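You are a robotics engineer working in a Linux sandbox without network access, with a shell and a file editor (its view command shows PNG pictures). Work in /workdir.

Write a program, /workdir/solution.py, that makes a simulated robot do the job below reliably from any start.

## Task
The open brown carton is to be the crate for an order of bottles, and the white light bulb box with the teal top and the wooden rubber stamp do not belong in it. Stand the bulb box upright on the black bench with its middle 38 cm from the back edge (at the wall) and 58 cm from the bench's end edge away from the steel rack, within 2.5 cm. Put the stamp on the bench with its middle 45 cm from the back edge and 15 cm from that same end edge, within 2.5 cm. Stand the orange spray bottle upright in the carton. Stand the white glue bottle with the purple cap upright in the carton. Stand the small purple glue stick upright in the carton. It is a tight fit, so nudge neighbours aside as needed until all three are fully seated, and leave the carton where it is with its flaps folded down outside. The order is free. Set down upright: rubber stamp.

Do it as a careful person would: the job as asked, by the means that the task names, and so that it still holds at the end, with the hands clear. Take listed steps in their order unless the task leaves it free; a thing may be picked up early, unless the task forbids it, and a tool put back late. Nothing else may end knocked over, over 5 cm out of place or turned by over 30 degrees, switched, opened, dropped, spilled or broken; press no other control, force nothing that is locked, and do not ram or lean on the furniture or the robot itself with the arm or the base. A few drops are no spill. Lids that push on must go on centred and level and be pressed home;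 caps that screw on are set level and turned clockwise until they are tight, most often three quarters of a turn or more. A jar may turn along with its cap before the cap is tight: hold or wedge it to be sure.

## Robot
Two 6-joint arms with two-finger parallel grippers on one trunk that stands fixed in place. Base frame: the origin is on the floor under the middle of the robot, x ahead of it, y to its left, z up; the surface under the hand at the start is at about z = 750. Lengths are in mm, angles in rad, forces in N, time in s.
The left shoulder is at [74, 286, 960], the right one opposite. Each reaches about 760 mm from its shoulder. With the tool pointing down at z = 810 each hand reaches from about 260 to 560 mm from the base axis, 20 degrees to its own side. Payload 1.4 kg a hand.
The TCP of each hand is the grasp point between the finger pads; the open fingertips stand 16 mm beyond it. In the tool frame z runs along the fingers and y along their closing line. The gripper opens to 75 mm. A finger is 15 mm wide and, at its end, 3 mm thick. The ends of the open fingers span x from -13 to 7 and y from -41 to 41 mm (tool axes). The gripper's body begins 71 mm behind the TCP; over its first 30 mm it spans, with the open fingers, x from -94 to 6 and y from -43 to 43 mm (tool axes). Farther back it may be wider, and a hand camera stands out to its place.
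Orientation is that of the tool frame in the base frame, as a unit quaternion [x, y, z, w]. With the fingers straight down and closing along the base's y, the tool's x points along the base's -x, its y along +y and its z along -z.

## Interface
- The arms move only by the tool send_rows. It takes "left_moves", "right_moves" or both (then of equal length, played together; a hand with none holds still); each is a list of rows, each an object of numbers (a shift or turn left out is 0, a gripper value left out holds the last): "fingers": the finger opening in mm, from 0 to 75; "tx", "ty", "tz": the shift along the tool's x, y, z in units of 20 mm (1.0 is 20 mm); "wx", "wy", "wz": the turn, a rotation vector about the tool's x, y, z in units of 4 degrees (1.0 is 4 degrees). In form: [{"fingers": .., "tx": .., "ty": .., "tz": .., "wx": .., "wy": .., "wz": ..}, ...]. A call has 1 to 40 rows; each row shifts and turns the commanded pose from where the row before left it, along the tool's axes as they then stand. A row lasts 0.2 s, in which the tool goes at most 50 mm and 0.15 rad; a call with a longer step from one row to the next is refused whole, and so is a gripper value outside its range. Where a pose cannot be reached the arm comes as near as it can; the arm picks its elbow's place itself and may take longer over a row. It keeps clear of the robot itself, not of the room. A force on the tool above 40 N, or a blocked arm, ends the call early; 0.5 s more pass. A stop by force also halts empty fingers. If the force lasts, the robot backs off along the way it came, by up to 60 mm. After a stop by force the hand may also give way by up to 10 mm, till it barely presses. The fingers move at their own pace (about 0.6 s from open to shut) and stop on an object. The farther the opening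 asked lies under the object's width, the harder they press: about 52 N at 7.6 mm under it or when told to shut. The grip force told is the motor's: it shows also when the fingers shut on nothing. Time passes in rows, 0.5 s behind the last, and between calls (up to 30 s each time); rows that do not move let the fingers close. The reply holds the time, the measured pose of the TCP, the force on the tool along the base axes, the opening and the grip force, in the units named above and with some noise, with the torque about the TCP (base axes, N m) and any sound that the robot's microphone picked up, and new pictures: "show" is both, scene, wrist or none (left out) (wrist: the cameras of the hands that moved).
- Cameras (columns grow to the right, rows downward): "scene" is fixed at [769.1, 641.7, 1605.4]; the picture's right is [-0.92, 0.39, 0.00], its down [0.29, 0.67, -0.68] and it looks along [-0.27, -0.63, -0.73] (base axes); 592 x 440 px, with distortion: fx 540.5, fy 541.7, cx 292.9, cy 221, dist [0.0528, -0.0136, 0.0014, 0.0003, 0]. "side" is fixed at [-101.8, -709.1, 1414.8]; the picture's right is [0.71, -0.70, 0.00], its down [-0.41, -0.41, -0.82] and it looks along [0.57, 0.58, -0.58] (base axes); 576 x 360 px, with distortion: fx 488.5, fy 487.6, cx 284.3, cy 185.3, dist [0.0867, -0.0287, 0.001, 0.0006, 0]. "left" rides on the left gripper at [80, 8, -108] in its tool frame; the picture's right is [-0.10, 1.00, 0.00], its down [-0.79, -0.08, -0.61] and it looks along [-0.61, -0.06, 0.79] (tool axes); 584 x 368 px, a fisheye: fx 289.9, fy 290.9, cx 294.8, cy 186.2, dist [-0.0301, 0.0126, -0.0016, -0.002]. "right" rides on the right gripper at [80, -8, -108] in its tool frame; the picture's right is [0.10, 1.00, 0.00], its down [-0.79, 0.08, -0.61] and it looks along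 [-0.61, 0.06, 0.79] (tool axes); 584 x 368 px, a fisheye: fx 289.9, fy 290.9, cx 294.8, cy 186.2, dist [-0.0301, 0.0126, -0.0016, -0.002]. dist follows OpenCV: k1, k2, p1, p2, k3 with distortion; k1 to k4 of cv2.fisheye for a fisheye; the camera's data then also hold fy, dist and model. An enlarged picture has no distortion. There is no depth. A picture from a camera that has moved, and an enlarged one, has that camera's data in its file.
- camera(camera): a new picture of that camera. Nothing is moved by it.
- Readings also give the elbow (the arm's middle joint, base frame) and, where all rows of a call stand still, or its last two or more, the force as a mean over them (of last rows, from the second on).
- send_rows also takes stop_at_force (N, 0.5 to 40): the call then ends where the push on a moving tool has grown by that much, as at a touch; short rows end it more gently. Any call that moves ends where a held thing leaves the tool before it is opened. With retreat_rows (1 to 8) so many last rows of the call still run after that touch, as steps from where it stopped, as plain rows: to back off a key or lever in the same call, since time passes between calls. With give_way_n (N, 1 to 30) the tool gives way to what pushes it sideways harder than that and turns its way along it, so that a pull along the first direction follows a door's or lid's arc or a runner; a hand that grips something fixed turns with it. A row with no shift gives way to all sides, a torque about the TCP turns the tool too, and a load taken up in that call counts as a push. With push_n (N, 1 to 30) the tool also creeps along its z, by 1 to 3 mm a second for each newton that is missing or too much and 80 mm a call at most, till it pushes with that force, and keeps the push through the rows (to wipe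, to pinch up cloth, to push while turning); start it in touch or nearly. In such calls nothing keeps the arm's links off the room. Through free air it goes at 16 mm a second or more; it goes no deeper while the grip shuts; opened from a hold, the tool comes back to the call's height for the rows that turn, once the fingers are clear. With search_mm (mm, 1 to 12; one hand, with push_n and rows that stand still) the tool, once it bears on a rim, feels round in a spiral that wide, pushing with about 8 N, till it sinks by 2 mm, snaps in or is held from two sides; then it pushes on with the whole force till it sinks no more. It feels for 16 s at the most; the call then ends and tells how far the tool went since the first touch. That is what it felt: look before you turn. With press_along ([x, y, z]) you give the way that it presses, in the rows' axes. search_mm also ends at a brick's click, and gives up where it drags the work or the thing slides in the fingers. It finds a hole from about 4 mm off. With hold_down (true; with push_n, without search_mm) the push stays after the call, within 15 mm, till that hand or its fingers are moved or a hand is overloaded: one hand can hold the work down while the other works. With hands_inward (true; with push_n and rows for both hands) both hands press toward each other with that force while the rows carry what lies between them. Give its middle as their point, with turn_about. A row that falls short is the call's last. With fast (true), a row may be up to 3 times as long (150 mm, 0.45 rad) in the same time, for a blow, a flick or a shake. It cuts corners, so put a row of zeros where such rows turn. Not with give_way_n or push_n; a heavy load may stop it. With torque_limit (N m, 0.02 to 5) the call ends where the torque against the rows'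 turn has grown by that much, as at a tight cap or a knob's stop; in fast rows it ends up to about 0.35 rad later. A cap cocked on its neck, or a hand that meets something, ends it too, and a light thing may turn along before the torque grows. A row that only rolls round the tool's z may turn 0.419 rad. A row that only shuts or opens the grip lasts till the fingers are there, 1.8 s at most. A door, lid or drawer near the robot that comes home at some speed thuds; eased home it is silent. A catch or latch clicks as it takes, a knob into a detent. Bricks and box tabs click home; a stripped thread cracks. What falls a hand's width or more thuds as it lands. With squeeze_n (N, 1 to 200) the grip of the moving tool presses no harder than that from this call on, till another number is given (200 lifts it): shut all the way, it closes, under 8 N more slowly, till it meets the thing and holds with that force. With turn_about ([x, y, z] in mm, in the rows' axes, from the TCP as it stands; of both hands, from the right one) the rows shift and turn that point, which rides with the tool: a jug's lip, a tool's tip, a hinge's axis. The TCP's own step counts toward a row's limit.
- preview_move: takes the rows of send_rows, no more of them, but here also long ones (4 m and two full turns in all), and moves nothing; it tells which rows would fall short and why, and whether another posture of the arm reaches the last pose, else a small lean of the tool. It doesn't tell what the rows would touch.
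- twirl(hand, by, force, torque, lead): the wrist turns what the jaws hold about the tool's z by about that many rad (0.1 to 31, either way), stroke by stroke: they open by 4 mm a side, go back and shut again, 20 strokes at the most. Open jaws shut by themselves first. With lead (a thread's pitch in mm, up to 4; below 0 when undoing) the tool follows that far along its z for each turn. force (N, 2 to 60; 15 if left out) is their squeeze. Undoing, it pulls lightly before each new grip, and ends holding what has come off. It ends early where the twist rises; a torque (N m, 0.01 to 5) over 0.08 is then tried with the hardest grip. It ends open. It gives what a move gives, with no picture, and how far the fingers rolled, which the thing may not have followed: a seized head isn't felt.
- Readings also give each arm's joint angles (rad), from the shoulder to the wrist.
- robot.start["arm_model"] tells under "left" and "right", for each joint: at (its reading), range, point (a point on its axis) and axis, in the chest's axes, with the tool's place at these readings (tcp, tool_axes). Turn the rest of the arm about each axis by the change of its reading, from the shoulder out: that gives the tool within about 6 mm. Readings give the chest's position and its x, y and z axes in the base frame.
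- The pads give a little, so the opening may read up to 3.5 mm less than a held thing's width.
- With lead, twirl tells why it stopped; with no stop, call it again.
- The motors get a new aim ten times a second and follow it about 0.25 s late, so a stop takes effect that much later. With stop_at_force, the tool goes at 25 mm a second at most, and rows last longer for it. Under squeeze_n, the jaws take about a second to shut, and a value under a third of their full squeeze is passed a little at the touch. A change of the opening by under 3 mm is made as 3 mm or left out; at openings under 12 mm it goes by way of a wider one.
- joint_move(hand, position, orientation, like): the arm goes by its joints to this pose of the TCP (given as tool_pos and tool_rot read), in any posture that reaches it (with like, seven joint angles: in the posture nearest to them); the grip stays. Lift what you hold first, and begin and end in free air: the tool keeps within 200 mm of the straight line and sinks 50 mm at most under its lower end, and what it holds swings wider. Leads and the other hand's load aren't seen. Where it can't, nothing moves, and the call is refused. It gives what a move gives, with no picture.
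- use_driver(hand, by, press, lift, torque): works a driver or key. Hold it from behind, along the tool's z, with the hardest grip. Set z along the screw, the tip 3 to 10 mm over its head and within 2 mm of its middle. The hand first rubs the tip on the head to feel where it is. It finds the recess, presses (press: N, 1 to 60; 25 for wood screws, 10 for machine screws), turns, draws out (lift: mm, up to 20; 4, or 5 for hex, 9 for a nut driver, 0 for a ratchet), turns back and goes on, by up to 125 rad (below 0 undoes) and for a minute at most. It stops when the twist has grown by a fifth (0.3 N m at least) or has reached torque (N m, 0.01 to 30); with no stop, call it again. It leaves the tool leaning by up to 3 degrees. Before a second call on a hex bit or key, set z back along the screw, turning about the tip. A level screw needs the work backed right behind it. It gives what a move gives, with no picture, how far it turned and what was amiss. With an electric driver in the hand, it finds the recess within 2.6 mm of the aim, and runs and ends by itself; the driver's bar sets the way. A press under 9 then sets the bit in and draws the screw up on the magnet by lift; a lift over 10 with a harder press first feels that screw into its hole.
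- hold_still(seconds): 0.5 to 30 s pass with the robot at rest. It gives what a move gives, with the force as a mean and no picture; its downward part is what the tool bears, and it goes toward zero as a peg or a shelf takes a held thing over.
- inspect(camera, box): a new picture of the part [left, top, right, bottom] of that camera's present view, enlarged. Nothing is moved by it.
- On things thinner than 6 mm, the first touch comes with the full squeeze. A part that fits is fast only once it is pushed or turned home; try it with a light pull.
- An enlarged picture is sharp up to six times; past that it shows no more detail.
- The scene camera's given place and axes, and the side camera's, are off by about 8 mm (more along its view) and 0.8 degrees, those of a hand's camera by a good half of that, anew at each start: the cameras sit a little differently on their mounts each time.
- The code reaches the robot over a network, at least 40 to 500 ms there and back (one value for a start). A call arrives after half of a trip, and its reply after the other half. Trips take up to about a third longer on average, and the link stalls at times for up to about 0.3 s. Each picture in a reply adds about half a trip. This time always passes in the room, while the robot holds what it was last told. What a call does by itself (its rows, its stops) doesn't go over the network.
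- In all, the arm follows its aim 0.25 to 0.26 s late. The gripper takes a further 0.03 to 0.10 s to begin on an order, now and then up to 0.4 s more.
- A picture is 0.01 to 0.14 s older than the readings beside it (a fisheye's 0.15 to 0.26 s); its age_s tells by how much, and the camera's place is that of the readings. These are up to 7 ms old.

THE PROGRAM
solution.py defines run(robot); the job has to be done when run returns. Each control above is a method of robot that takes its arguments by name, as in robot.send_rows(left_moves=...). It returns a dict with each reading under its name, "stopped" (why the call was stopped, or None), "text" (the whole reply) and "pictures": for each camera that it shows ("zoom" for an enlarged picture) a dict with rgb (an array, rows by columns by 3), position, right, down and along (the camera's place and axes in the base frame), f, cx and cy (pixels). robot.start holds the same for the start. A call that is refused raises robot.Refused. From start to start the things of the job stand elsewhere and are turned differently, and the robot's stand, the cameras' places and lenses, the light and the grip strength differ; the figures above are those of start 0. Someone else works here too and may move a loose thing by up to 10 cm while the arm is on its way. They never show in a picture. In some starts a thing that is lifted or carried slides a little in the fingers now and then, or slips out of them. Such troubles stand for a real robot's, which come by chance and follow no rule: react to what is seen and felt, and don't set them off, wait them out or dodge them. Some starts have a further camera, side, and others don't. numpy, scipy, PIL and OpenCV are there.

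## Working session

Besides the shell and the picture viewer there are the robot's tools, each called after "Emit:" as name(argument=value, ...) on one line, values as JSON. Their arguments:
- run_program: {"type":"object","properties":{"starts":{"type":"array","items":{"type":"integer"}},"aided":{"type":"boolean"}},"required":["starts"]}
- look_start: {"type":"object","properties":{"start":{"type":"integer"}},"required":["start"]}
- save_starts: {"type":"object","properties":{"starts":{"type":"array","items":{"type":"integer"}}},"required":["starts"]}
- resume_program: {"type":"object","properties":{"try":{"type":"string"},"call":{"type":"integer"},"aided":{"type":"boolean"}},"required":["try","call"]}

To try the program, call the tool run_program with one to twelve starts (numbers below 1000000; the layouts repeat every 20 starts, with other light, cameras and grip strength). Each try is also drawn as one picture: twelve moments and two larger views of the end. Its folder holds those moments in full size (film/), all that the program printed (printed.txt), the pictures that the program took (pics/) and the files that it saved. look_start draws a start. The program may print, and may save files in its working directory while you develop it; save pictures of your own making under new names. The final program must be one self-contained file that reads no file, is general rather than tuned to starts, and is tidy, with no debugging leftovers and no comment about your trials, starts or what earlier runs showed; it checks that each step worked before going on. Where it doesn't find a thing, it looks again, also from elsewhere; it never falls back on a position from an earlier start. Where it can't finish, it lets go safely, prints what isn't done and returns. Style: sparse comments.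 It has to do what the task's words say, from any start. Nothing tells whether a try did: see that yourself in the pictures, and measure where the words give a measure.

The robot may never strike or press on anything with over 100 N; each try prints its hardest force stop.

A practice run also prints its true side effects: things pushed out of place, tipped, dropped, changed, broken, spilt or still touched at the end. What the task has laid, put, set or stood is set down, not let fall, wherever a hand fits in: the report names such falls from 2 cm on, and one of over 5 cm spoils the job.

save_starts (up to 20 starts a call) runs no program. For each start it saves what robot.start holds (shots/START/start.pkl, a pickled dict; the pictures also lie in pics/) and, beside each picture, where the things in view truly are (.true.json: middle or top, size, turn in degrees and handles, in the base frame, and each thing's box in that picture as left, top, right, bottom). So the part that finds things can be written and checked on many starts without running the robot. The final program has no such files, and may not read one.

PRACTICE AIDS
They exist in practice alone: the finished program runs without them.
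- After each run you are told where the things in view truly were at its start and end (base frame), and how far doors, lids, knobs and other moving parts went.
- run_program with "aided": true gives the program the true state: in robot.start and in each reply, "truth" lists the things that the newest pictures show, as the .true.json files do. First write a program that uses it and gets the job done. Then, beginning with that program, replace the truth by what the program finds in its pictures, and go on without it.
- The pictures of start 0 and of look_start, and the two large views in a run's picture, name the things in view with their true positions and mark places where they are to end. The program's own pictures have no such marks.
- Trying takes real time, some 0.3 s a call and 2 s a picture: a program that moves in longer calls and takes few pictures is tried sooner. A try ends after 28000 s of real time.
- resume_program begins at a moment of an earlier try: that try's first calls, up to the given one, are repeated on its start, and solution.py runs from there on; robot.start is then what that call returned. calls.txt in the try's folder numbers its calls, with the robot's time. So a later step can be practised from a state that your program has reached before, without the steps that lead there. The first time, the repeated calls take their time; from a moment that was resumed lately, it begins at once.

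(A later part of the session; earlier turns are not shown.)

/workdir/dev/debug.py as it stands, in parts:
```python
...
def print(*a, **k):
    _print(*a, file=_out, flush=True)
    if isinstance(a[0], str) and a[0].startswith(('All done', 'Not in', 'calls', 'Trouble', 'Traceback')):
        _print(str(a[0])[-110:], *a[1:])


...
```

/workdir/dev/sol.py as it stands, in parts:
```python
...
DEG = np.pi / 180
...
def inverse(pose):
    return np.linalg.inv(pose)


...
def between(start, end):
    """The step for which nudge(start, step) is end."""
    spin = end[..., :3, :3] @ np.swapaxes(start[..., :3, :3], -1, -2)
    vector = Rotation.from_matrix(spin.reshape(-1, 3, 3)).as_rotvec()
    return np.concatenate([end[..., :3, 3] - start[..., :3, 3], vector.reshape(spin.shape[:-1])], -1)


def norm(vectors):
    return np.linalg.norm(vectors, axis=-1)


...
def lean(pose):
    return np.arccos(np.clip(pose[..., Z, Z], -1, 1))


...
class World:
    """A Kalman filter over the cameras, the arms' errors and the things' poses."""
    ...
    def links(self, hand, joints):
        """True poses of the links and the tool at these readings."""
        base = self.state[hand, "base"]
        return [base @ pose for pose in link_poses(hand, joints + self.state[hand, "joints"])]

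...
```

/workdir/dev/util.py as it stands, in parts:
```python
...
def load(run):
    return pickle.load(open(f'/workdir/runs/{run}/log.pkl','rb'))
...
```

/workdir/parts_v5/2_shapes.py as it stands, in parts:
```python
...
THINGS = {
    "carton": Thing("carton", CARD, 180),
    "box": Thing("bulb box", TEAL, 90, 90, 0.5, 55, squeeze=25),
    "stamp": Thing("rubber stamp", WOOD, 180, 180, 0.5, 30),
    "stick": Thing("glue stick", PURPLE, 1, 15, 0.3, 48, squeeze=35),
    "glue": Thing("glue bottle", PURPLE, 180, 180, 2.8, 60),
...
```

View /workdir/t.png

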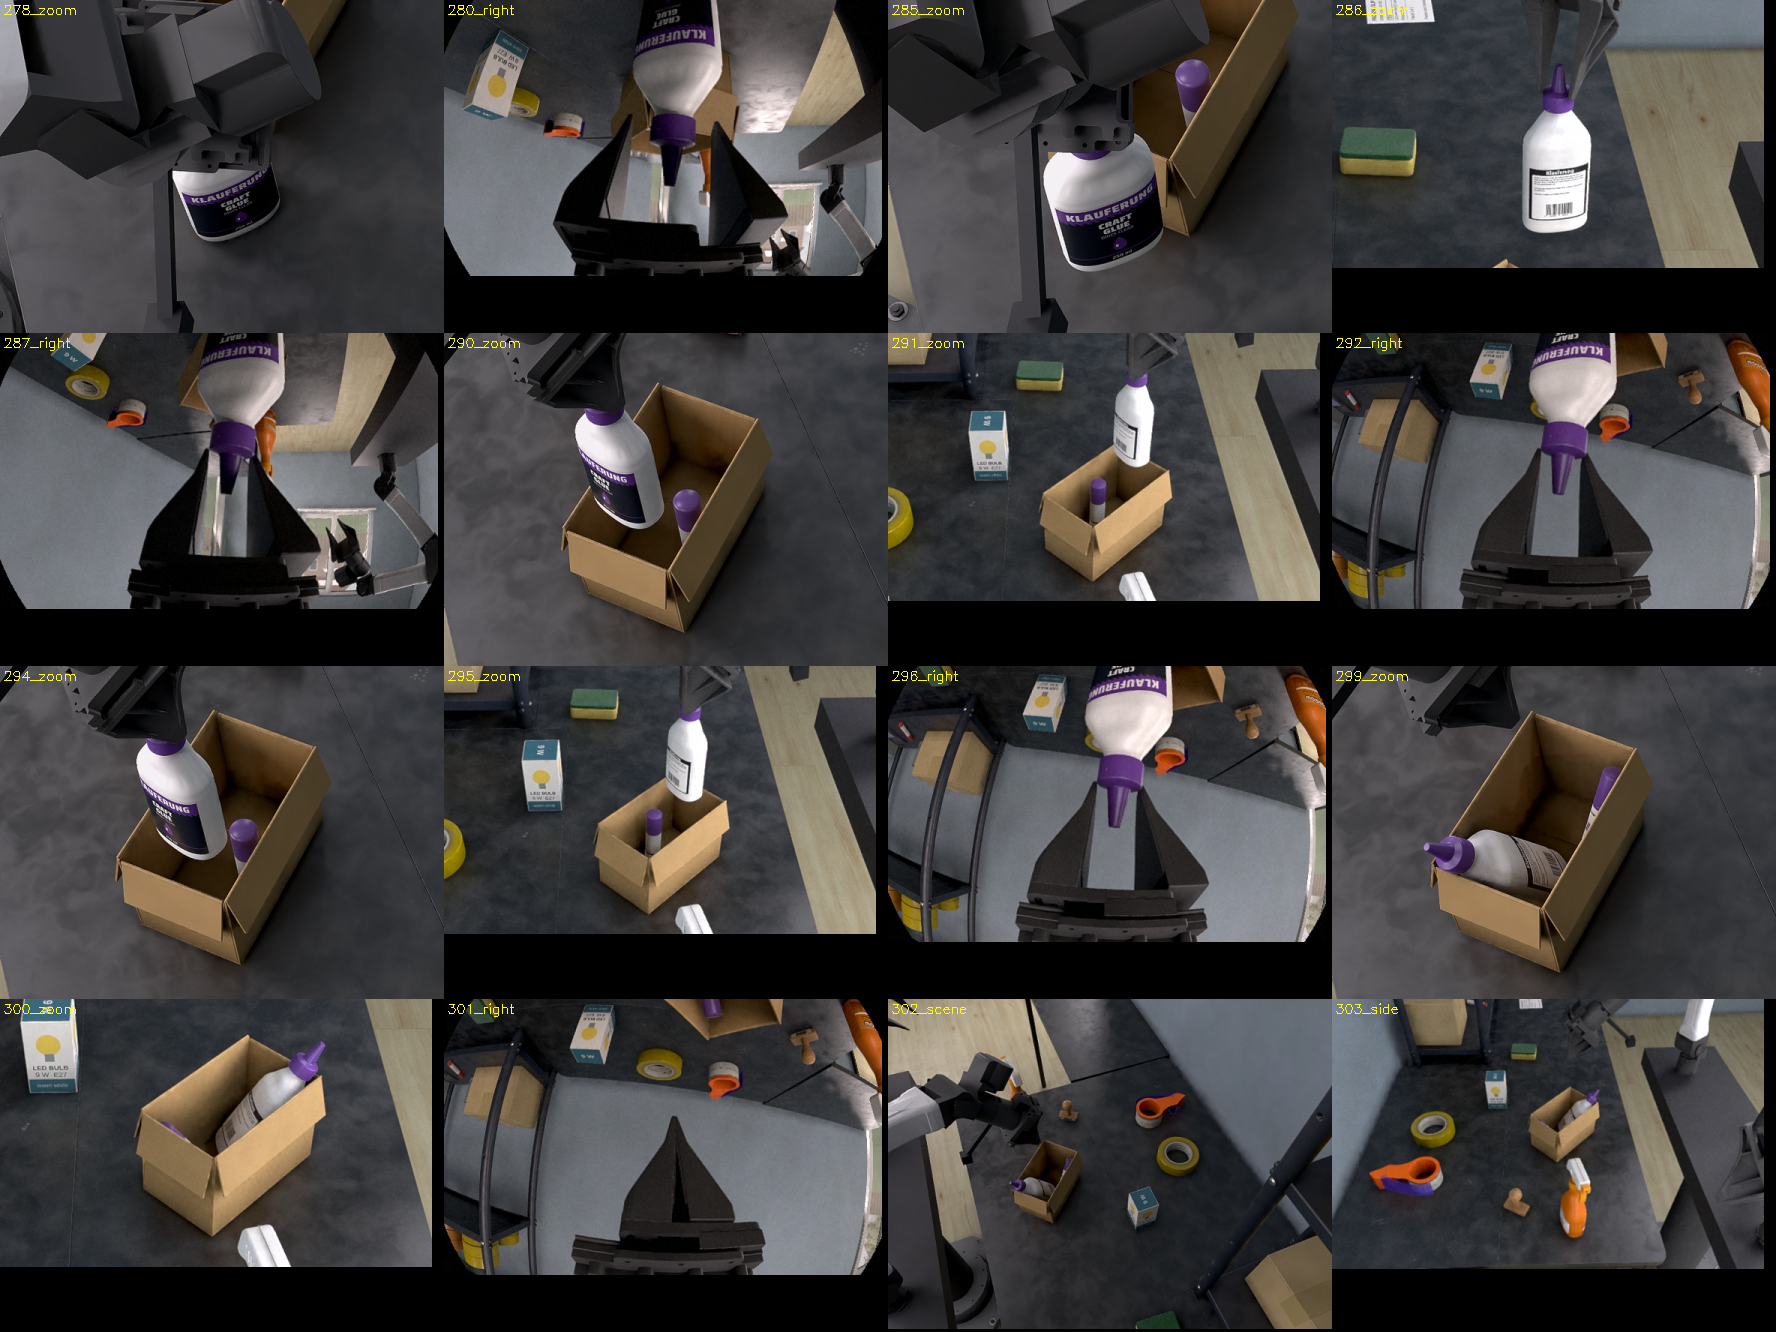

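```bash
cd /workdir/dev && export OMP_NUM_THREADS=1 OPENBLAS_NUM_THREADS=1 && cat > t_slide.py <<'E'
from util import *
import os
out={n:[] for n in THINGS}
for r in sorted(os.listdir('../runs')):
    if r<'009' or not os.path.exists(f'../runs/{r}/log.pkl'): continue
    try: L=load(r)
    except Exception: continue
    seqs=[]; prev=None
    for e in L:
        h=e.get('hold')
        if h and not (prev and prev['name']==h['name']): seqs.append([])
        if h: seqs[-1].append(e)
        prev=h
    for s in seqs:
        h=s[0]['hold']; g0=h['grip']; gs=[]
        for e in s:
            w=World(e['after']); gs.append(inverse(w.state[h['name']])@w.links(h['hand'],e['views'][0]['joints'][h['hand']])[-1])
        d=np.array([between(g0,g) for g in gs])
        out[h['name']].append((norm(d[:,:3]).max(),r,s[0]['n'],g0[:3,3].round(),round(180-lean(g0)/DEG),norm(d[:,:3]).round(),(norm(d[:,3:])/DEG).round(),d[norm(d[:,:3]).argmax(),:3].round()))
for n,rows in out.items():
    if not rows: continue
    m=np.array([r[0] for r in rows]); print(n,len(rows),'pcts',np.percentile(m,[50,75,90,95]).round(1))
    for r in sorted(rows,key=lambda r:-r[0])[:7]: print('   ',*r[1:])
E
python t_slide.py; sed -n '/^SOLIDS/,/^CARTON_FILLED/p' ../parts/2_shapes.py
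```

```text
box 70 pcts [235.7 280.6 410.5 443.4]
    015_start87 69 [-0. 12. 85.] 65 [508. 126.  23.   3.] [31.  9.  1.  2.] [306. 405. -16.]
    011_start59 26 [ 0.  7. 90.] 55 [468.  40.  24.   4.] [75.  1.  2.  1.] [-421. -204.  -10.]
    010_start48 24 [-1.  0. 86.] 45 [458.  39.  25.   3.] [44.  1.  1.  0.] [-233.  394.  -13.]
    010_start27 24 [-0. -2. 83.] 49 [446.  32.  17.   3.] [60.  1.  2.  1.] [-413. -141.   93.]
    009_start27 22 [-1.  1. 87.] 52 [440.  45.  16.   2.] [29.  1.  3.  3.] [416. 142. -12.]
    009_start22 22 [ 2. -1. 89.] 45 [439.  43.  16.   2.] [42.  1.  1.  2.] [-368. -240.  -10.]
    011_start58 24 [-1.  0. 86.] 60 [438.  38.  20.   1.] [44.  1.  1.  1.] [-244.  364.   -4.]
stamp 40 pcts [261.3 265.9 267.1 268.6]
    015_start92 12 [ 1.  1. 62.] 20 [285.] [90.] [-111. -219.  144.]
    015_start98 15 [ 4.  1. 64.] 25 [275.] [121.] [-111. -207.  143.]
    015_start117 15 [-1.  1. 62.] 25 [268.  30.  20.   1.] [179. 105. 104. 104.] [ -29. -250.   93.]
    015_start87 12 [ 0.  1. 60.] 25 [268.  41.  12.   1.] [90. 44. 44. 45.] [-91. 235.  91.]
    010_start42 15 [ 1.  1. 61.] 20 [267.  27.  20.   0.] [31.  3.  3.  3.] [-151.  193.  105.]
    011_start66 15 [ 0. -0. 63.] 25 [267.  29.  21.   2.] [134. 105. 104. 104.] [ 147. -199.  100.]
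    011_start54 15 [-2. -2. 64.] 21 [266.  39.  18.   5.] [34.  4.  6.  6.] [-148.  201.   92.]
stick 65 pcts [220.2 268.3 378.1 406.5]
    015_start99 39 [-0. 10. 85.] 60 [427.  36.  14.   2.] [175.   0.   1.   2.] [-337.  254.  -65.]
    015_start89 48 [ 0.  0. 75.] 48 [418.  15.  56.  67.  14.   2.] [46.  1.  3.  3.  1.  1.] [-362.  195.  -71.]
    011_start59 35 [ 1.  1. 77.] 56 [417.  34.  20.   2.] [2. 1. 1. 2.] [ 225. -351.  -10.]
    010_start45 24 [-0.  1. 72.] 40 [412.  13.  58.  65.  15.   4.] [166.   3.   6.   4.   0.   2.] [ 14. 405. -70.]
    010_start33 24 [ 1. -2. 76.] 40 [386.  11.  52.  65.  16.   2.] [24.  1.  1.  1.  1.  1.] [  13. -372. -101.]
    010_start48 33 [-0.  0. 73.] 40 [384.  19.  52.  63.  21.  10.] [15.  2.  4.  2.  2.  4.] [ -40. -371.  -91.]
    018_start934573 33 [ 0.  0. 75.] 40 [380.   9.  56.  63.  16.   2.] [65.  1.  1.  1.  1.  2.] [359. -73. -99.]
glue 46 pcts [267.8 319.1 382.4 433.2]
    015_start110 65 [ -0.   6. 143.] 60 [512.  14.  55.  65.  16.   2.] [141.   1.   2.   1.   1.   1.] [-290.  362. -216.]
    015_start98 69 [  0.   4. 142.] 70 [469.  15.  53.  65.  18.   1.] [146.   1.   2.   1.   1.   2.] [-360.  206. -220.]
    015_start84 58 [  1.   4. 141.] 80 [441.  12.  58.  67.  20.   9.] [167.   3.   8.   9.  10.   8.] [-184.  384. -117.]
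    015_start93 65 [ -0.   4. 142.] 60 [409.  11.  49.  67.  18.   1.] [171.   1.   1.   2.   1.   2.] [ 122.  328. -212.]
    011_start50 35 [  0.   1. 144.] 32 [401.  20.  51.  63.  27.  14.] [90.  1.  0.  4.  5.  6.] [-135.  366.  -96.]
    011_start51 35 [  0.   0. 144.] 24 [363.  15.  64.  67.  20.   2.] [31.  2.  8.  5.  1.  2.] [-84. 350. -49.]
    010_start45 35 [  0.   2. 142.] 32 [361.  16.  51.  64.  20.   1.] [6. 1. 1. 1. 1. 1.] [-256.  237.  -94.]
spray 39 pcts [250.  286.8 307.7 325.8]
    015_start99 81 [  1.   0. 209.] 45 [353.  22.  50.  63.  20.   1.] [64.  2.  0.  0.  1.  1.] [ 228. -248. -106.]
    011_start58 64 [ -0.  -0. 206.] 45 [327.  17.  57.  65.  25.   2.] [123.   1.   3.   2.   1.   1.] [318. -35. -69.]
    015_start93 78 [ -0.  -0. 209.] 45 [326.  14.  60.  70.  19.   9.] [32.  2.  4.  3.  1.  1.] [-210.  237.  -75.]
    015_start98 80 [ -1.   0. 209.] 45 [309.  19.  55.  65.  25.   3.] [79.  2.  3.  2.  1.  0.] [ 244. -176.  -72.]
    010_start33 46 [ -0.   0. 208.] 50 [307.  13.  64.  68.  21.   2.] [16.  2.  8.  4.  1.  1.] [-301.   30.  -55.]
    015_start92 44 [  0.   0. 208.] 45 [301.  12.  50.  65.  19.   3.] [77.  1.  1.  1.  1.  1.] [ 127. -256.  -91.]
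    010_start48 55 [ -1.   0. 209.] 35 [296.  21.  57.  67.  28.   3.] [8. 2. 5. 3. 2. 1.] [-99. 267. -82.]
SOLIDS = {
    "carton": Solid(*carton_parts()),
    "box": Solid(Part(TEAL, block((-30.2, 30.2), (-30.2, 30.2), (0, 20.5))),
                 Part(WHITE, block((-30.2, 30.2), (-30.2, 30.2), (20.5, 109.5))),
                 Part(TEAL, block((-27.5, 27.5), (-27.5, 27.5), (108, 109.8)))),
    "stamp": Solid(Part(WOOD, loft((47, 11.5), *[(KNOB_Z + KNOB_RADIUS * np.sin(a), KNOB_RADIUS * np.cos(a))
                                                 for a in np.arange(-20, 81, 20) * DEG])),
                   Part(WOOD, loft((32, 6.5), (47, 11.5))),
                   Part(WOOD, loft((18, 10), (32, 6.5))),
                   Part(WOOD, loft((3, 30.3, 14.5, 12), (16.3, 30.3, 14.5, 12), (18, 28.6, 12.8, 12))),
                   Part(PLAIN, block((-28, 28), (-12.5, 12.5), (0, 3)))),
    "stick": Solid(Part(WHITE, loft((0, 12.3), (59, 12.3))),
                   Part(PURPLE, loft((59, 12.5), (94.3, 12.5), (96.5, 9.8)))),
    "glue": Solid(Part(WHITE, loft((0, 30.5, 19.3, 2.7), (5, 33.2, 21.2, 2.7), (95.5, 33.2, 21.2, 2.7),
                                   (106.5, 27.3, 18, 2.5), (133, 10))),
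                  label((-31, 31), (-22, 22), (12, 33.4, 21.4, 2.7), (88, 33.4, 21.4, 2.7)),
                  Part(PURPLE, loft((132.8, 14.6), (147.6, 14.6))),
                  Part(PURPLE, loft((147.6, 8), (174.5, 3.4)))),
    "spray": Solid(Part(ORANGE, loft((0, 37, 23, 2.6), (4, 41.1, 26.2, 2.6), (79, 41.1, 26.2, 2.6),
                                     (95, 35.3, 22.2, 2.4), (138, 13.5))),
                   label((-33, 33), (0, 27), (11, 41.3, 26.4, 2.6), (61, 41.3, 26.4, 2.6)),
                   Part(ORANGE, loft((135, 13.5), (164, 13.5))),
                   Part(ORANGE, loft((162.7, 16.4), (180, 16.4))),
                   Part(ORANGE, loft((180, 10.7), (198, 10.7))),
                   Part(WHITE, slab(11.6, (-44.4, 205), (-44.4, 221.5), (-41, 224), (17.5, 223),
                                    (30.4, 215.6), (33, 207.6), (14.4, 193.5), (-10, 193.5))),
                   Part(WHITE, slab(11.6, (14.4, 193.5), (33, 207.6), (39, 185), (33.2, 181.4))),
                   Part(ORANGE, block((-57.3, -44.4), (-7.5, 7.5), (206.4, 221.4))),
                   Part(ORANGE, slab(6.2, (-39.5, 202), (-30.7, 200), (-39.3, 177), (-46.6, 175))),
                   Part(ORANGE, slab(6.2, (-39.3, 177), (-46.6, 175), (-43.5, 155.7), (-38.6, 155.7)))),
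}
CARTON_FILLED = Solid(Part(PLAIN, SOLIDS["carton"].corners))
```

```bash
cd /workdir && ls && cat build.sh && wc -l parts/* && ls dev
```

```text
build.sh
dev
parts
parts_v1
parts_v2
parts_v3
parts_v4
parts_v5
pics
runs
shots
solution.py
start0
t.png
#!/bin/sh
# ./build.sh      final program (lines that start with DEBUG are left out)
# ./build.sh dbg  practice program, also written to dev/sol.py
cd /workdir
{ cat parts/*.py; echo; echo "DEBUG = True"; } > dev/sol.py
if [ "$1" = dbg ]; then cat dev/sol.py dev/debug.py > solution.py
elif [ "$1" != lib ]; then cat parts/*.py | grep -v '^ *DEBUG and' > solution.py; fi
  145 parts/1_geometry.py
  192 parts/2_shapes.py
  219 parts/3_vision.py
  421 parts/4_world.py
  392 parts/5_planning.py
  119 parts/6_arm.py
  495 parts/7_job.py
 1983 total
armerr.py
base.py
brief.py
cal
debug.py
e1.py
edit.py
events.py
final_v5.py
k0.py
k1.py
m1.png
m2.png
mont.py
o1.txt
o2.txt
p_collect.py
p_fric.py
p_shape.py
shape.json
shapefit.py
show.sh
sol.py
summ.py
t.png
t1.py
t2.py
t3.py
t52.py
t59.py
t_b2.py
t_bench.py
t_box.py
t_cal.py
t_cal2.py
t_col.py
t_find.py
t_fr.py
t_knob.py
t_lean.py
t_lean2.py
t_lie.py
t_plan.py
t_post.py
t_refind.py
t_route.py
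t_shape2.py
t_share.py
t_slide.py
t_spray.py
t_stamp.py
tile.py
util.py
views.pkl
vis0.py
w2.py
w3.py
warp.py
```

```bash
cd /workdir && sed -n 1,420p parts/7_job.py
```

```text
# ---------------------------------------------------------------- the job

ABOVE_ALL = BENCH_Z + 225
POST = np.array([-0.7, -0.7, 2.0, 1.37, 0.87, -1.8])  # out of the way, the camera toward the bench
REGRIP_COST = 3.0
MOST_ATTEMPTS = 8


@dataclass
class Hold:
    name: str
    hand: str
    grip: np.ndarray
    width: float
    plan: Plan
    tries: int = 0


class Job:
    def __init__(self, robot):
        self.robot, self.world = robot, World().mount_cameras(robot.start)
        self.arms = {hand: Arm(robot, hand) for hand in SIDES}
        self.fixed = [camera for camera in robot.start["pictures"] if camera not in SIDES]
        self.wide_views, self.gains = {}, {}
        self.clutter, self.hold, self.missing = [], None, set(THINGS)
        self.attempts, self.moves = dict.fromkeys(THINGS, 0), dict.fromkeys(THINGS, 0)

    # ---- seeing

    def view(self, camera, focus=None):
        """A new picture; of a fixed camera, enlarged around the focus if that is given."""
        picture = None
        if focus is not None and camera in self.fixed:
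            wide = self.wide_views[camera]
            pixels = wide.project(apply(inverse(self.world.state[camera]), focus))
            middle, half = (pixels.min(0) + pixels.max(0)) / 2, np.maximum(np.ptp(pixels, axis=0) / 2 + 15, 60)
            box = np.clip([middle - half, middle + half], 0, wide.size).astype(int)
            if (box[1] - box[0]).min() > 50:
                picture = self.robot.inspect(camera=camera, box=box.ravel().tolist())["pictures"]["zoom"]
        whole = picture is None
        if whole:
            picture = self.robot.camera(camera=camera)["pictures"][camera]
            self.gains[camera] = grey_gains(picture["rgb"])
        view = View(camera, picture, self.gains[camera], {hand: arm.joints for hand, arm in self.arms.items()},
                    {hand: arm.opening for hand, arm in self.arms.items()})
        if camera in SIDES:
            view.unsteadiness *= 1 + 0.5 * self.arms[camera].weight
        elif whole:
            self.wide_views[camera] = view
        return view

    def look(self, hands=SIDES, at=None):
        """Checks all things against new pictures, and looks for those that aren't where they were."""
        world, held, focus = self.world, self.hold and self.hold.name, None
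        if held:
            world.add(held, self.held_pose(), HELD)
        if at:
            near = norm((world.state[at] - world.state["carton"])[:2, 3]) < 150
            names = (at, "carton") if near else (at,)
            focus = np.vstack([apply(world.state[name], SOLIDS[name].corners) for name in names])
            hands = SIDES if near and len(self.fixed) < 2 else hands
        views = [self.view(camera, focus) for camera in (*self.fixed, *hands)]
        shares = world.observe(views, [name for name in world.things if name != held])
        DEBUG and print("   look", [view.camera for view in views], {name: round(float(share), 2) for name, share in shares.items()})
        lost = [name for name, share in shares.items() if share < FOUND]
        self.missing -= set(shares) - set(lost)
        if held:
            self.track(views)
        lost = [name for name in lost if name not in self.missing or name == at]
        if lost and at:
            views += [self.view(camera) for camera in self.fixed]
        for name in lost:
            self.seek(name, views)
        return views

    def track(self, views):
        """Follows the held thing, which may slide, swing or spin in the fingers."""
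        hold, tool = self.hold, self.tool(self.hold.hand)
        swing, slide = combinations(np.arange(-84, 85, 12) * DEG, (0, 10, 20))
        slips = np.vstack([shift(z=-slide) @ tool @ turn(Y, swing) @ inverse(hold.grip),
                           self.held_pose() @ turn(Z, np.arange(0, THINGS[hold.name].period, 20) * DEG)])
        self.world.follow(hold.name, slips, views)
        self.note_grip(inverse(self.world.state[hold.name]) @ tool)

    def note_grip(self, grip):
        self.hold.grip = grip
        self.arms[self.hold.hand].balance = (inverse(grip) @ [0, 0, THINGS[self.hold.name].balance_z, 1])[:3]

    def seek(self, name, views):
        """Finds a thing anew. What stands in the carton moves along with it."""
        world, before = self.world, self.world.things
        contents = [other for other in before
                    if name == "carton" and other != name and world.packed(other) and world.stands(other)]
        if not world.find(name, views, set(before) - self.missing - set(contents)):
            self.missing.add(name)
            return
        self.missing.discard(name)
        for other in contents:
            carried = nearest_turn(world.state[name], before[name]) @ inverse(before[name])
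            world.add(other, carried @ before[other], STANDING)

    def look_from_above(self, hand, point):
        """Looks at a point from as steep an angle as the hand can reach."""
        joints = self.cautious_planner(hand).viewpoints(point)
        if not len(joints):
            return []
        sights = (self.world.links(hand, joints)[-1] @ self.world.state[hand])[:, :3, 3] - point
        costs = 0.05 * norm(joints - POST) + norm(sights) / 3000 - unit(sights)[:, Z]
        self.travel(hand, joints[costs.argmin()])
        views = self.look([hand])
        self.travel(hand, POST)
        return views

    def search(self, name):
        """Looks for a missing thing from one place after another."""
        carton = self.world.state["carton"][:3, 3]
        points = [self.world.state[name][:3, 3]] * 2 if name in self.world.state else []
        points += [carton + [x, y, 0] for x, y in ((0, 0), (0, -250), (0, 250), (200, -200), (200, 200))]
        for count, point in enumerate(points):
            hands = sorted(SIDES, key=lambda hand: norm(point - arm_base(hand)))
            if name in self.missing:
                views = self.look_from_above(hands[count == 1], point + [0, 0, 50])
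            if name in self.missing and views:
                self.seek(name, views)

    # ---- moving

    def tool(self, hand):
        return self.world.links(hand, self.arms[hand].joints)[-1]

    def held_pose(self):
        return self.tool(self.hold.hand) @ inverse(self.hold.grip)

    def planner(self, hand, name=None):
        other = self.arms["left" if hand == "right" else "right"]
        fixtures = self.world.arm_bodies(other.hand, other.joints, OPEN) + [(solid, np.eye(4)) for solid in TRUNK]
        if self.world.bench is not None:
            fixtures += [(RACK, self.world.bench), (WALL, self.world.bench), *self.clutter]
        return Planner(self.world, hand, fixtures, name)

    def cautious_planner(self, hand):
        """While a thing isn't accounted for, the hand keeps above all of them."""
        planner = self.planner(hand)
        if self.world.bench is None or self.missing:
            planner.unknown.append(slab_to(ABOVE_ALL))
        return planner

    def travel(self, hand, goal):
        arm, hold = self.arms[hand], self.hold
        if hold and hold.hand == hand:
            route = self.planner(hand, hold.name).route(arm.joints, goal, hold.width, hold.grip)
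        else:
            route = self.cautious_planner(hand).route(arm.joints, goal, arm.opening)
            if route is None:
                route = self.planner(hand).route(arm.joints, goal, arm.opening)
        if route is None:
            raise Trouble("there is no clear way for the arm")
        for joints in route[1:]:
            arm.follow(joints, 28 - 2 * arm.weight if hold else 40)
        if arm.adrift:
            arm.anchor()

    def glide(self, hand, tools, within=None):
        """Takes the tool slowly through these poses."""
        arm = self.arms[hand]
        arm.follow(self.world.joints(hand, tools), 14)
        if within:
            arm.settle(within)
            DEBUG and print("   glide miss", arm.miss().round(1), "bias", (arm.bias / DEG).round(2))
            if norm(arm.miss()) > 10:
                raise Trouble("the hand was held up")

    def back_out(self, hand):
        """Takes the empty hand out from among the things."""
        arm, planner = self.arms[hand], self.planner(hand)
        if planner.arm_gap(arm.joints[None], arm.opening)[0] < TRANSIT_GAP - 4:
            way, cost = planner.bare_way(self.tool(hand), arm.opening)
            if np.isfinite(cost):
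                self.glide(hand, nudge(self.tool(hand), way))

    def withdraw(self, hand):
        if norm(self.arms[hand].joints - POST) > 0.1:
            self.back_out(hand)
            self.travel(hand, POST)

    # ---- getting to know the bench

    def raise_arms(self):
        for hand, arm in self.arms.items():
            tool = self.tool(hand)
            axis = np.cross(unit((tool[:3, 3] - arm_base(hand)) * [1, 1, 0]), [0, 0, 1])
            steps = [[0, 0, rise, *axis * tilt] for rise, tilt in ((12, 0.05), (35, 0.2), (75, 0.4), (120, 0.62))]
            arm.follow(self.world.joints(hand, nudge(tool, steps)), 25)
        for hand in SIDES:
            self.travel(hand, POST)

    def find_things(self, views):
        for name in ("carton", "spray", "glue", "stick", "box", "stamp"):
            if name in self.missing and (name == "carton" or "carton" not in self.missing):
                self.seek(name, views)

    def calibrate(self, hand):
        """Looks at the carton and along the bench from postures that differ widely."""
        carton, views, postures = self.world.state["carton"][:3, 3], [], [POST]
        trials, names = self.world.variants(hand), list(self.world.things)
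        merits = np.zeros(len(trials))
        for offset in ([0, 0, 90], [0, 0, 90], [0, 0, 90], [60, 170 * SIDES[hand], 0], [160, 90 * SIDES[hand], 0]):
            joints = self.cautious_planner(hand).viewpoints(carton + offset)
            if len(joints):
                postures.append(joints[norm(joints[:, None] - postures).min(1).argmax()])
                self.travel(hand, postures[-1])
                views.append(self.view(hand))
                for index, trial in enumerate(trials):
                    merits[index] += sum(share - FOUND for share in trial.observe(views[-1:], names).values())
                if merits.max() > 0:
                    self.world.adopt(trials[merits.argmax()])
                DEBUG and print("   calibrate", hand, merits.argmax(), merits.max().round(2), "first", merits[0].round(2), "near best", (merits > merits.max() - 0.3).sum())
        self.travel(hand, POST)
        if merits.max() <= 0:
            raise Trouble(f"the {hand} hand's pictures do not agree with the others")
        return views

    def prepare(self):
        self.world, self.missing = World().mount_cameras(self.robot.start), set(THINGS)
        self.find_things([self.view(camera) for camera in self.fixed])
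        if "carton" in self.missing:
            self.find_things([self.view(hand) for hand in SIDES])
        if "carton" in self.missing:
            raise Trouble("the carton was not found")
        self.missing = set(THINGS)
        views = [view for hand in SIDES for view in self.calibrate(hand)]
        bench = self.world.find_bench(views)
        if bench is None:
            raise Trouble("the bench's edges were not found")
        self.find_things(self.look() + views)
        self.clutter = [(solid, np.eye(4)) for solid in self.world.find_clutter(self.wide_views["scene"], bench)]
        self.world.bench = bench

    def survey(self):
        """Looks over the bench. At the end, nothing counts as in place until it is seen once more."""
        if not self.undone():
            self.missing = set(THINGS)
        self.find_things(self.look())
        for name in sorted(self.missing):
            self.search(name)

    # ---- choosing the next move

    def done(self, name):
        if self.world.bench is None or name in self.missing or not self.world.stands(name):
            return False
        if name in GOALS:
            return norm((self.world.state[name] - self.world.bench @ GOALS[name])[:2, 3]) < 12
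        return self.world.packed(name)

    def undone(self):
        return [name for name in (*GOALS, *BOTTLES) if not self.done(name)]

    def targets(self, name):
        world = self.world
        waiting = [other for other in BOTTLES
                   if other != name and other in world.state and not (world.packed(other) and world.stands(other))]
        if name in BOTTLES:
            return packing_targets(world, name, waiting)
        poses = (world.bench @ GOALS[name])[None] @ turn(Z, ANY_WAY * DEG)
        costs = tightness(gap_to(Planner(world, "left", [], name).things, SOLIDS[name], poses, 6) - 10)
        after = World({**world.state, name: poses[0]})
        for other in waiting:
            if norm(world.state[other][:2, 3] - poses[0, :2, 3]) < 250:
                costs += 10 * (ease_of_taking(after, other) > ease_of_taking(world, other) + 0.5)
        return poses, costs

    def plan(self, name):
        """The best move for a thing: to where it belongs, or else to a place to grip it anew."""
        planners, (targets, costs) = [self.planner(hand, name) for hand in SIDES], self.targets(name)
        plans = [plan for planner in planners for plan in planner.transfers(targets, costs)]
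        for upright in (True,) if self.world.stands(name) else (True, False):
            if min([plan.cost for plan in plans], default=np.inf) < (5 if upright else 15):
                break
            spots, spot_costs = parking_targets(self.world, name, self.clutter, upright)
            if not len(spots):
                break
            onward = np.min([planner.onward_costs(spots, targets, np.minimum(costs, 5)) for planner in planners], 0)
            targets = spots
            costs = spot_costs + np.minimum(onward, 8 if upright else 15) + REGRIP_COST * (1 + self.moves[name])
            plans += [replace(plan, parks=True) for planner in planners for plan in planner.transfers(targets, costs)]
        return min([plan for plan in plans if plan.cost < 3 * HOPELESS], key=lambda plan: plan.cost, default=None)

    def next_plan(self):
        """First comes what is in the way in the carton; a bottle is, if it leaves no room for another."""
        world, able = self.world, [name for name in THINGS if self.attempts[name] < MOST_ATTEMPTS]
        undone = [name for name in self.undone() if name in able and name not in self.missing]
        in_the_way = [name for name in (*GOALS, *BOTTLES[::-1]) if name in undone and world.packed(name)]
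        if any(name not in world.state or world.packed(name) for name in GOALS):
            undone = [name for name in undone if name in GOALS]
        elif any(carton_slots(world, name)[2].min(initial=np.inf) > HOPELESS for name in undone if name in BOTTLES):
            in_the_way += sorted((name for name in BOTTLES if name in able and self.done(name)), key=self.moves.get)
        detours = []
        for name in in_the_way + [name for name in undone if name not in in_the_way]:
            plan = self.plan(name)
            if plan and (name in in_the_way or not plan.parks):
                return plan
            if plan:
                detours.append(plan)
                if name in BOTTLES:
                    break
        return min(detours, key=lambda plan: self.moves[plan.name], default=None)

    # ---- moving one thing

    def take(self, plan):
        world, name, hand, way = self.world, plan.name, plan.hand, plan.take.bare
        arm, thing = self.arms[hand], THINGS[name]
        self.attempts[name] += 1
        arm.set_fingers(plan.take.opening)
        self.travel(hand, world.joints(hand, nudge(plan.take.pose @ plan.grip, way[-1])))
        for start, end in ((length_of(way), 38), (38, 0), (0, 0)):
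            world.loosen(name, spread_of(3, 0, 0, 3))
            self.look([hand], at=name)
            planned, target = plan.take.pose @ plan.grip, world.state[name] @ plan.grip
            if name in ("stick", "stamp"):
                target = shift(*(target - planned)[:3, 3]) @ planned
            change = between(planned, target)
            gone = name in self.missing and not world.packed(name)
            if gone or norm(change[:3]) > 9 or norm(change[3:]) > 0.2:
                raise Trouble(f"the {thing.label} has moved")
            tools = nudge(target, along(way, start, end))
            if norm(tools[-1, :3, 3] - self.tool(hand)[:3, 3]) > 4:
                self.glide(hand, tools, within=3)
        arm.set_fingers(0, 0, 0, 0, 0, 0, squeeze_n=thing.squeeze)
        DEBUG and print("   shut", arm.opening)
        self.moves[name] += 1
        if not -7 < arm.opening - plan.width < 5:
            arm.set_fingers(plan.take.opening)
            raise Trouble(f"the {thing.label} was not gripped")
        self.hold = Hold(name, hand, plan.grip, arm.opening + 1.5, plan)
        off_centre = (inverse(target) @ self.tool(hand))[Y, 3]
        self.note_grip(inverse(world.state[name]) @ self.tool(hand) @ shift(y=-off_centre))
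        arm.aim, pose = arm.joints, self.held_pose()
        arm.bear(thing.weight)
        self.glide(hand, nudge(pose, plan.take.laden) @ self.hold.grip)
        self.lift_clear()

    def check_hold(self):
        hold = self.hold
        if abs(self.arms[hold.hand].opening - hold.width) > 7:
            raise Trouble(f"the {THINGS[hold.name].label} slipped")
        self.look([hold.hand], at=hold.name)

    def lift_clear(self):
        """Lifts the held thing until it hangs free."""
        world, hold = self.world, self.hold
        for _ in range(4):
            self.check_hold()
            pose, planner = world.state[hold.name], self.planner(hold.hand, hold.name)
            if planner.transit_gap(self.arms[hold.hand].joints[None], hold.width, hold.grip)[0] > 8:
                return
            height = max(world.height(hold.name), 0)
            way, cost = planner.laden_way(shift(z=-height) @ pose, hold.grip, hold.width)
            if not np.isfinite(cost) or height > length_of(way) - 5:
                return
            steps = along(way, height, length_of(way))
            self.glide(hold.hand, nudge(pose, steps - steps[0]) @ hold.grip)

    def choose_stop(self):
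        """Where to leave the thing, now that it is known how it hangs in the hand."""
        hold, stops = self.hold, []
        planner = self.planner(hold.hand, hold.name)
        hold.tries += 1
        if hold.plan.parks and hold.tries <= 2:
            stops = [planner.stop(hold.plan.leave.pose, hold.grip, hold.width, LEAVE_SPARE)]
        elif hold.tries <= 3:
            stops = list(planner.leaves(hold.grip, hold.width, *self.targets(hold.name)))
        for upright in (True, False):
            if min([stop.cost for stop in stops], default=np.inf) > HOPELESS:
                spots, costs = parking_targets(self.world, hold.name, self.clutter, upright)
                stops += planner.leaves(hold.grip, hold.width, spots, costs + (5 if upright else 15))
        stop = min(stops, key=lambda stop: stop.cost, default=None)
        if stop is None or not np.isfinite(stop.cost):
            raise Trouble(f"there is no place to leave the {THINGS[hold.name].label}")
        return stop

    def lower(self, stop):
        """Brings the held thing down in stages, looking at each. Tells whether it got there."""
        world, hold = self.world, self.hold
        top, inside = length_of(stop.laden), world.in_carton(stop.pose[:3, 3])
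        in_carton = inverse(world.state["carton"]) @ stop.pose
        room = self.planner(hold.hand, hold.name).leeway(nudge(stop.pose, stop.laden), hold.grip, hold.width)
        self.travel(hold.hand, world.joints(hold.hand, nudge(stop.pose, stop.laden[-1]) @ hold.grip))
        heights = (top, top - 12, 80, 16, -2) if inside else (top, 16, -2)
        for start, end in zip(heights, heights[1:]):
            self.check_hold()
            pose = world.state["carton"] @ in_carton if inside else stop.pose
            rest = nudge(pose, along(stop.laden, start, 0))
            leeway = self.planner(hold.hand, hold.name).leeway(rest, hold.grip, hold.width)
            if leeway < min(room - 3, 2) or norm((pose - stop.pose)[:3, 3]) > 15:
                DEBUG and print("   NOTE no leeway", round(room, 1), start)
                return False
            self.glide(hold.hand, nudge(pose, along(stop.laden, start, end)) @ hold.grip, 3 if end > 0 else None)
        return self.seat(pose)

    def seat(self, pose):
        """Lets the floor take the weight. Tells whether the thing rests there as it should."""
        world, hold = self.world, self.hold
        arm, height = self.arms[hold.hand], np.inf
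        arm.bear(0.0)
        for _ in range(3):
            self.check_hold()
            before, height = height, world.height(hold.name)
            DEBUG and print("   down", (world.state[hold.name] - pose)[:3, 3].round(1), round(height, 1), round(lean(inverse(pose) @ world.state[hold.name]) / DEG, 1))
            if not 2.5 < height < before - 1.5:
                break
            lower = shift(z=-min(height + 1, 8)) @ world.links(hold.hand, arm.aim)[-1]
            arm.follow(world.joints(hold.hand, lower), 10, learn=False)
        if height < 8 and lean(inverse(pose) @ world.state[hold.name]) < 7 * DEG:
            return True
        arm.bear(THINGS[hold.name].weight)
        return False

    def let_go(self):
```

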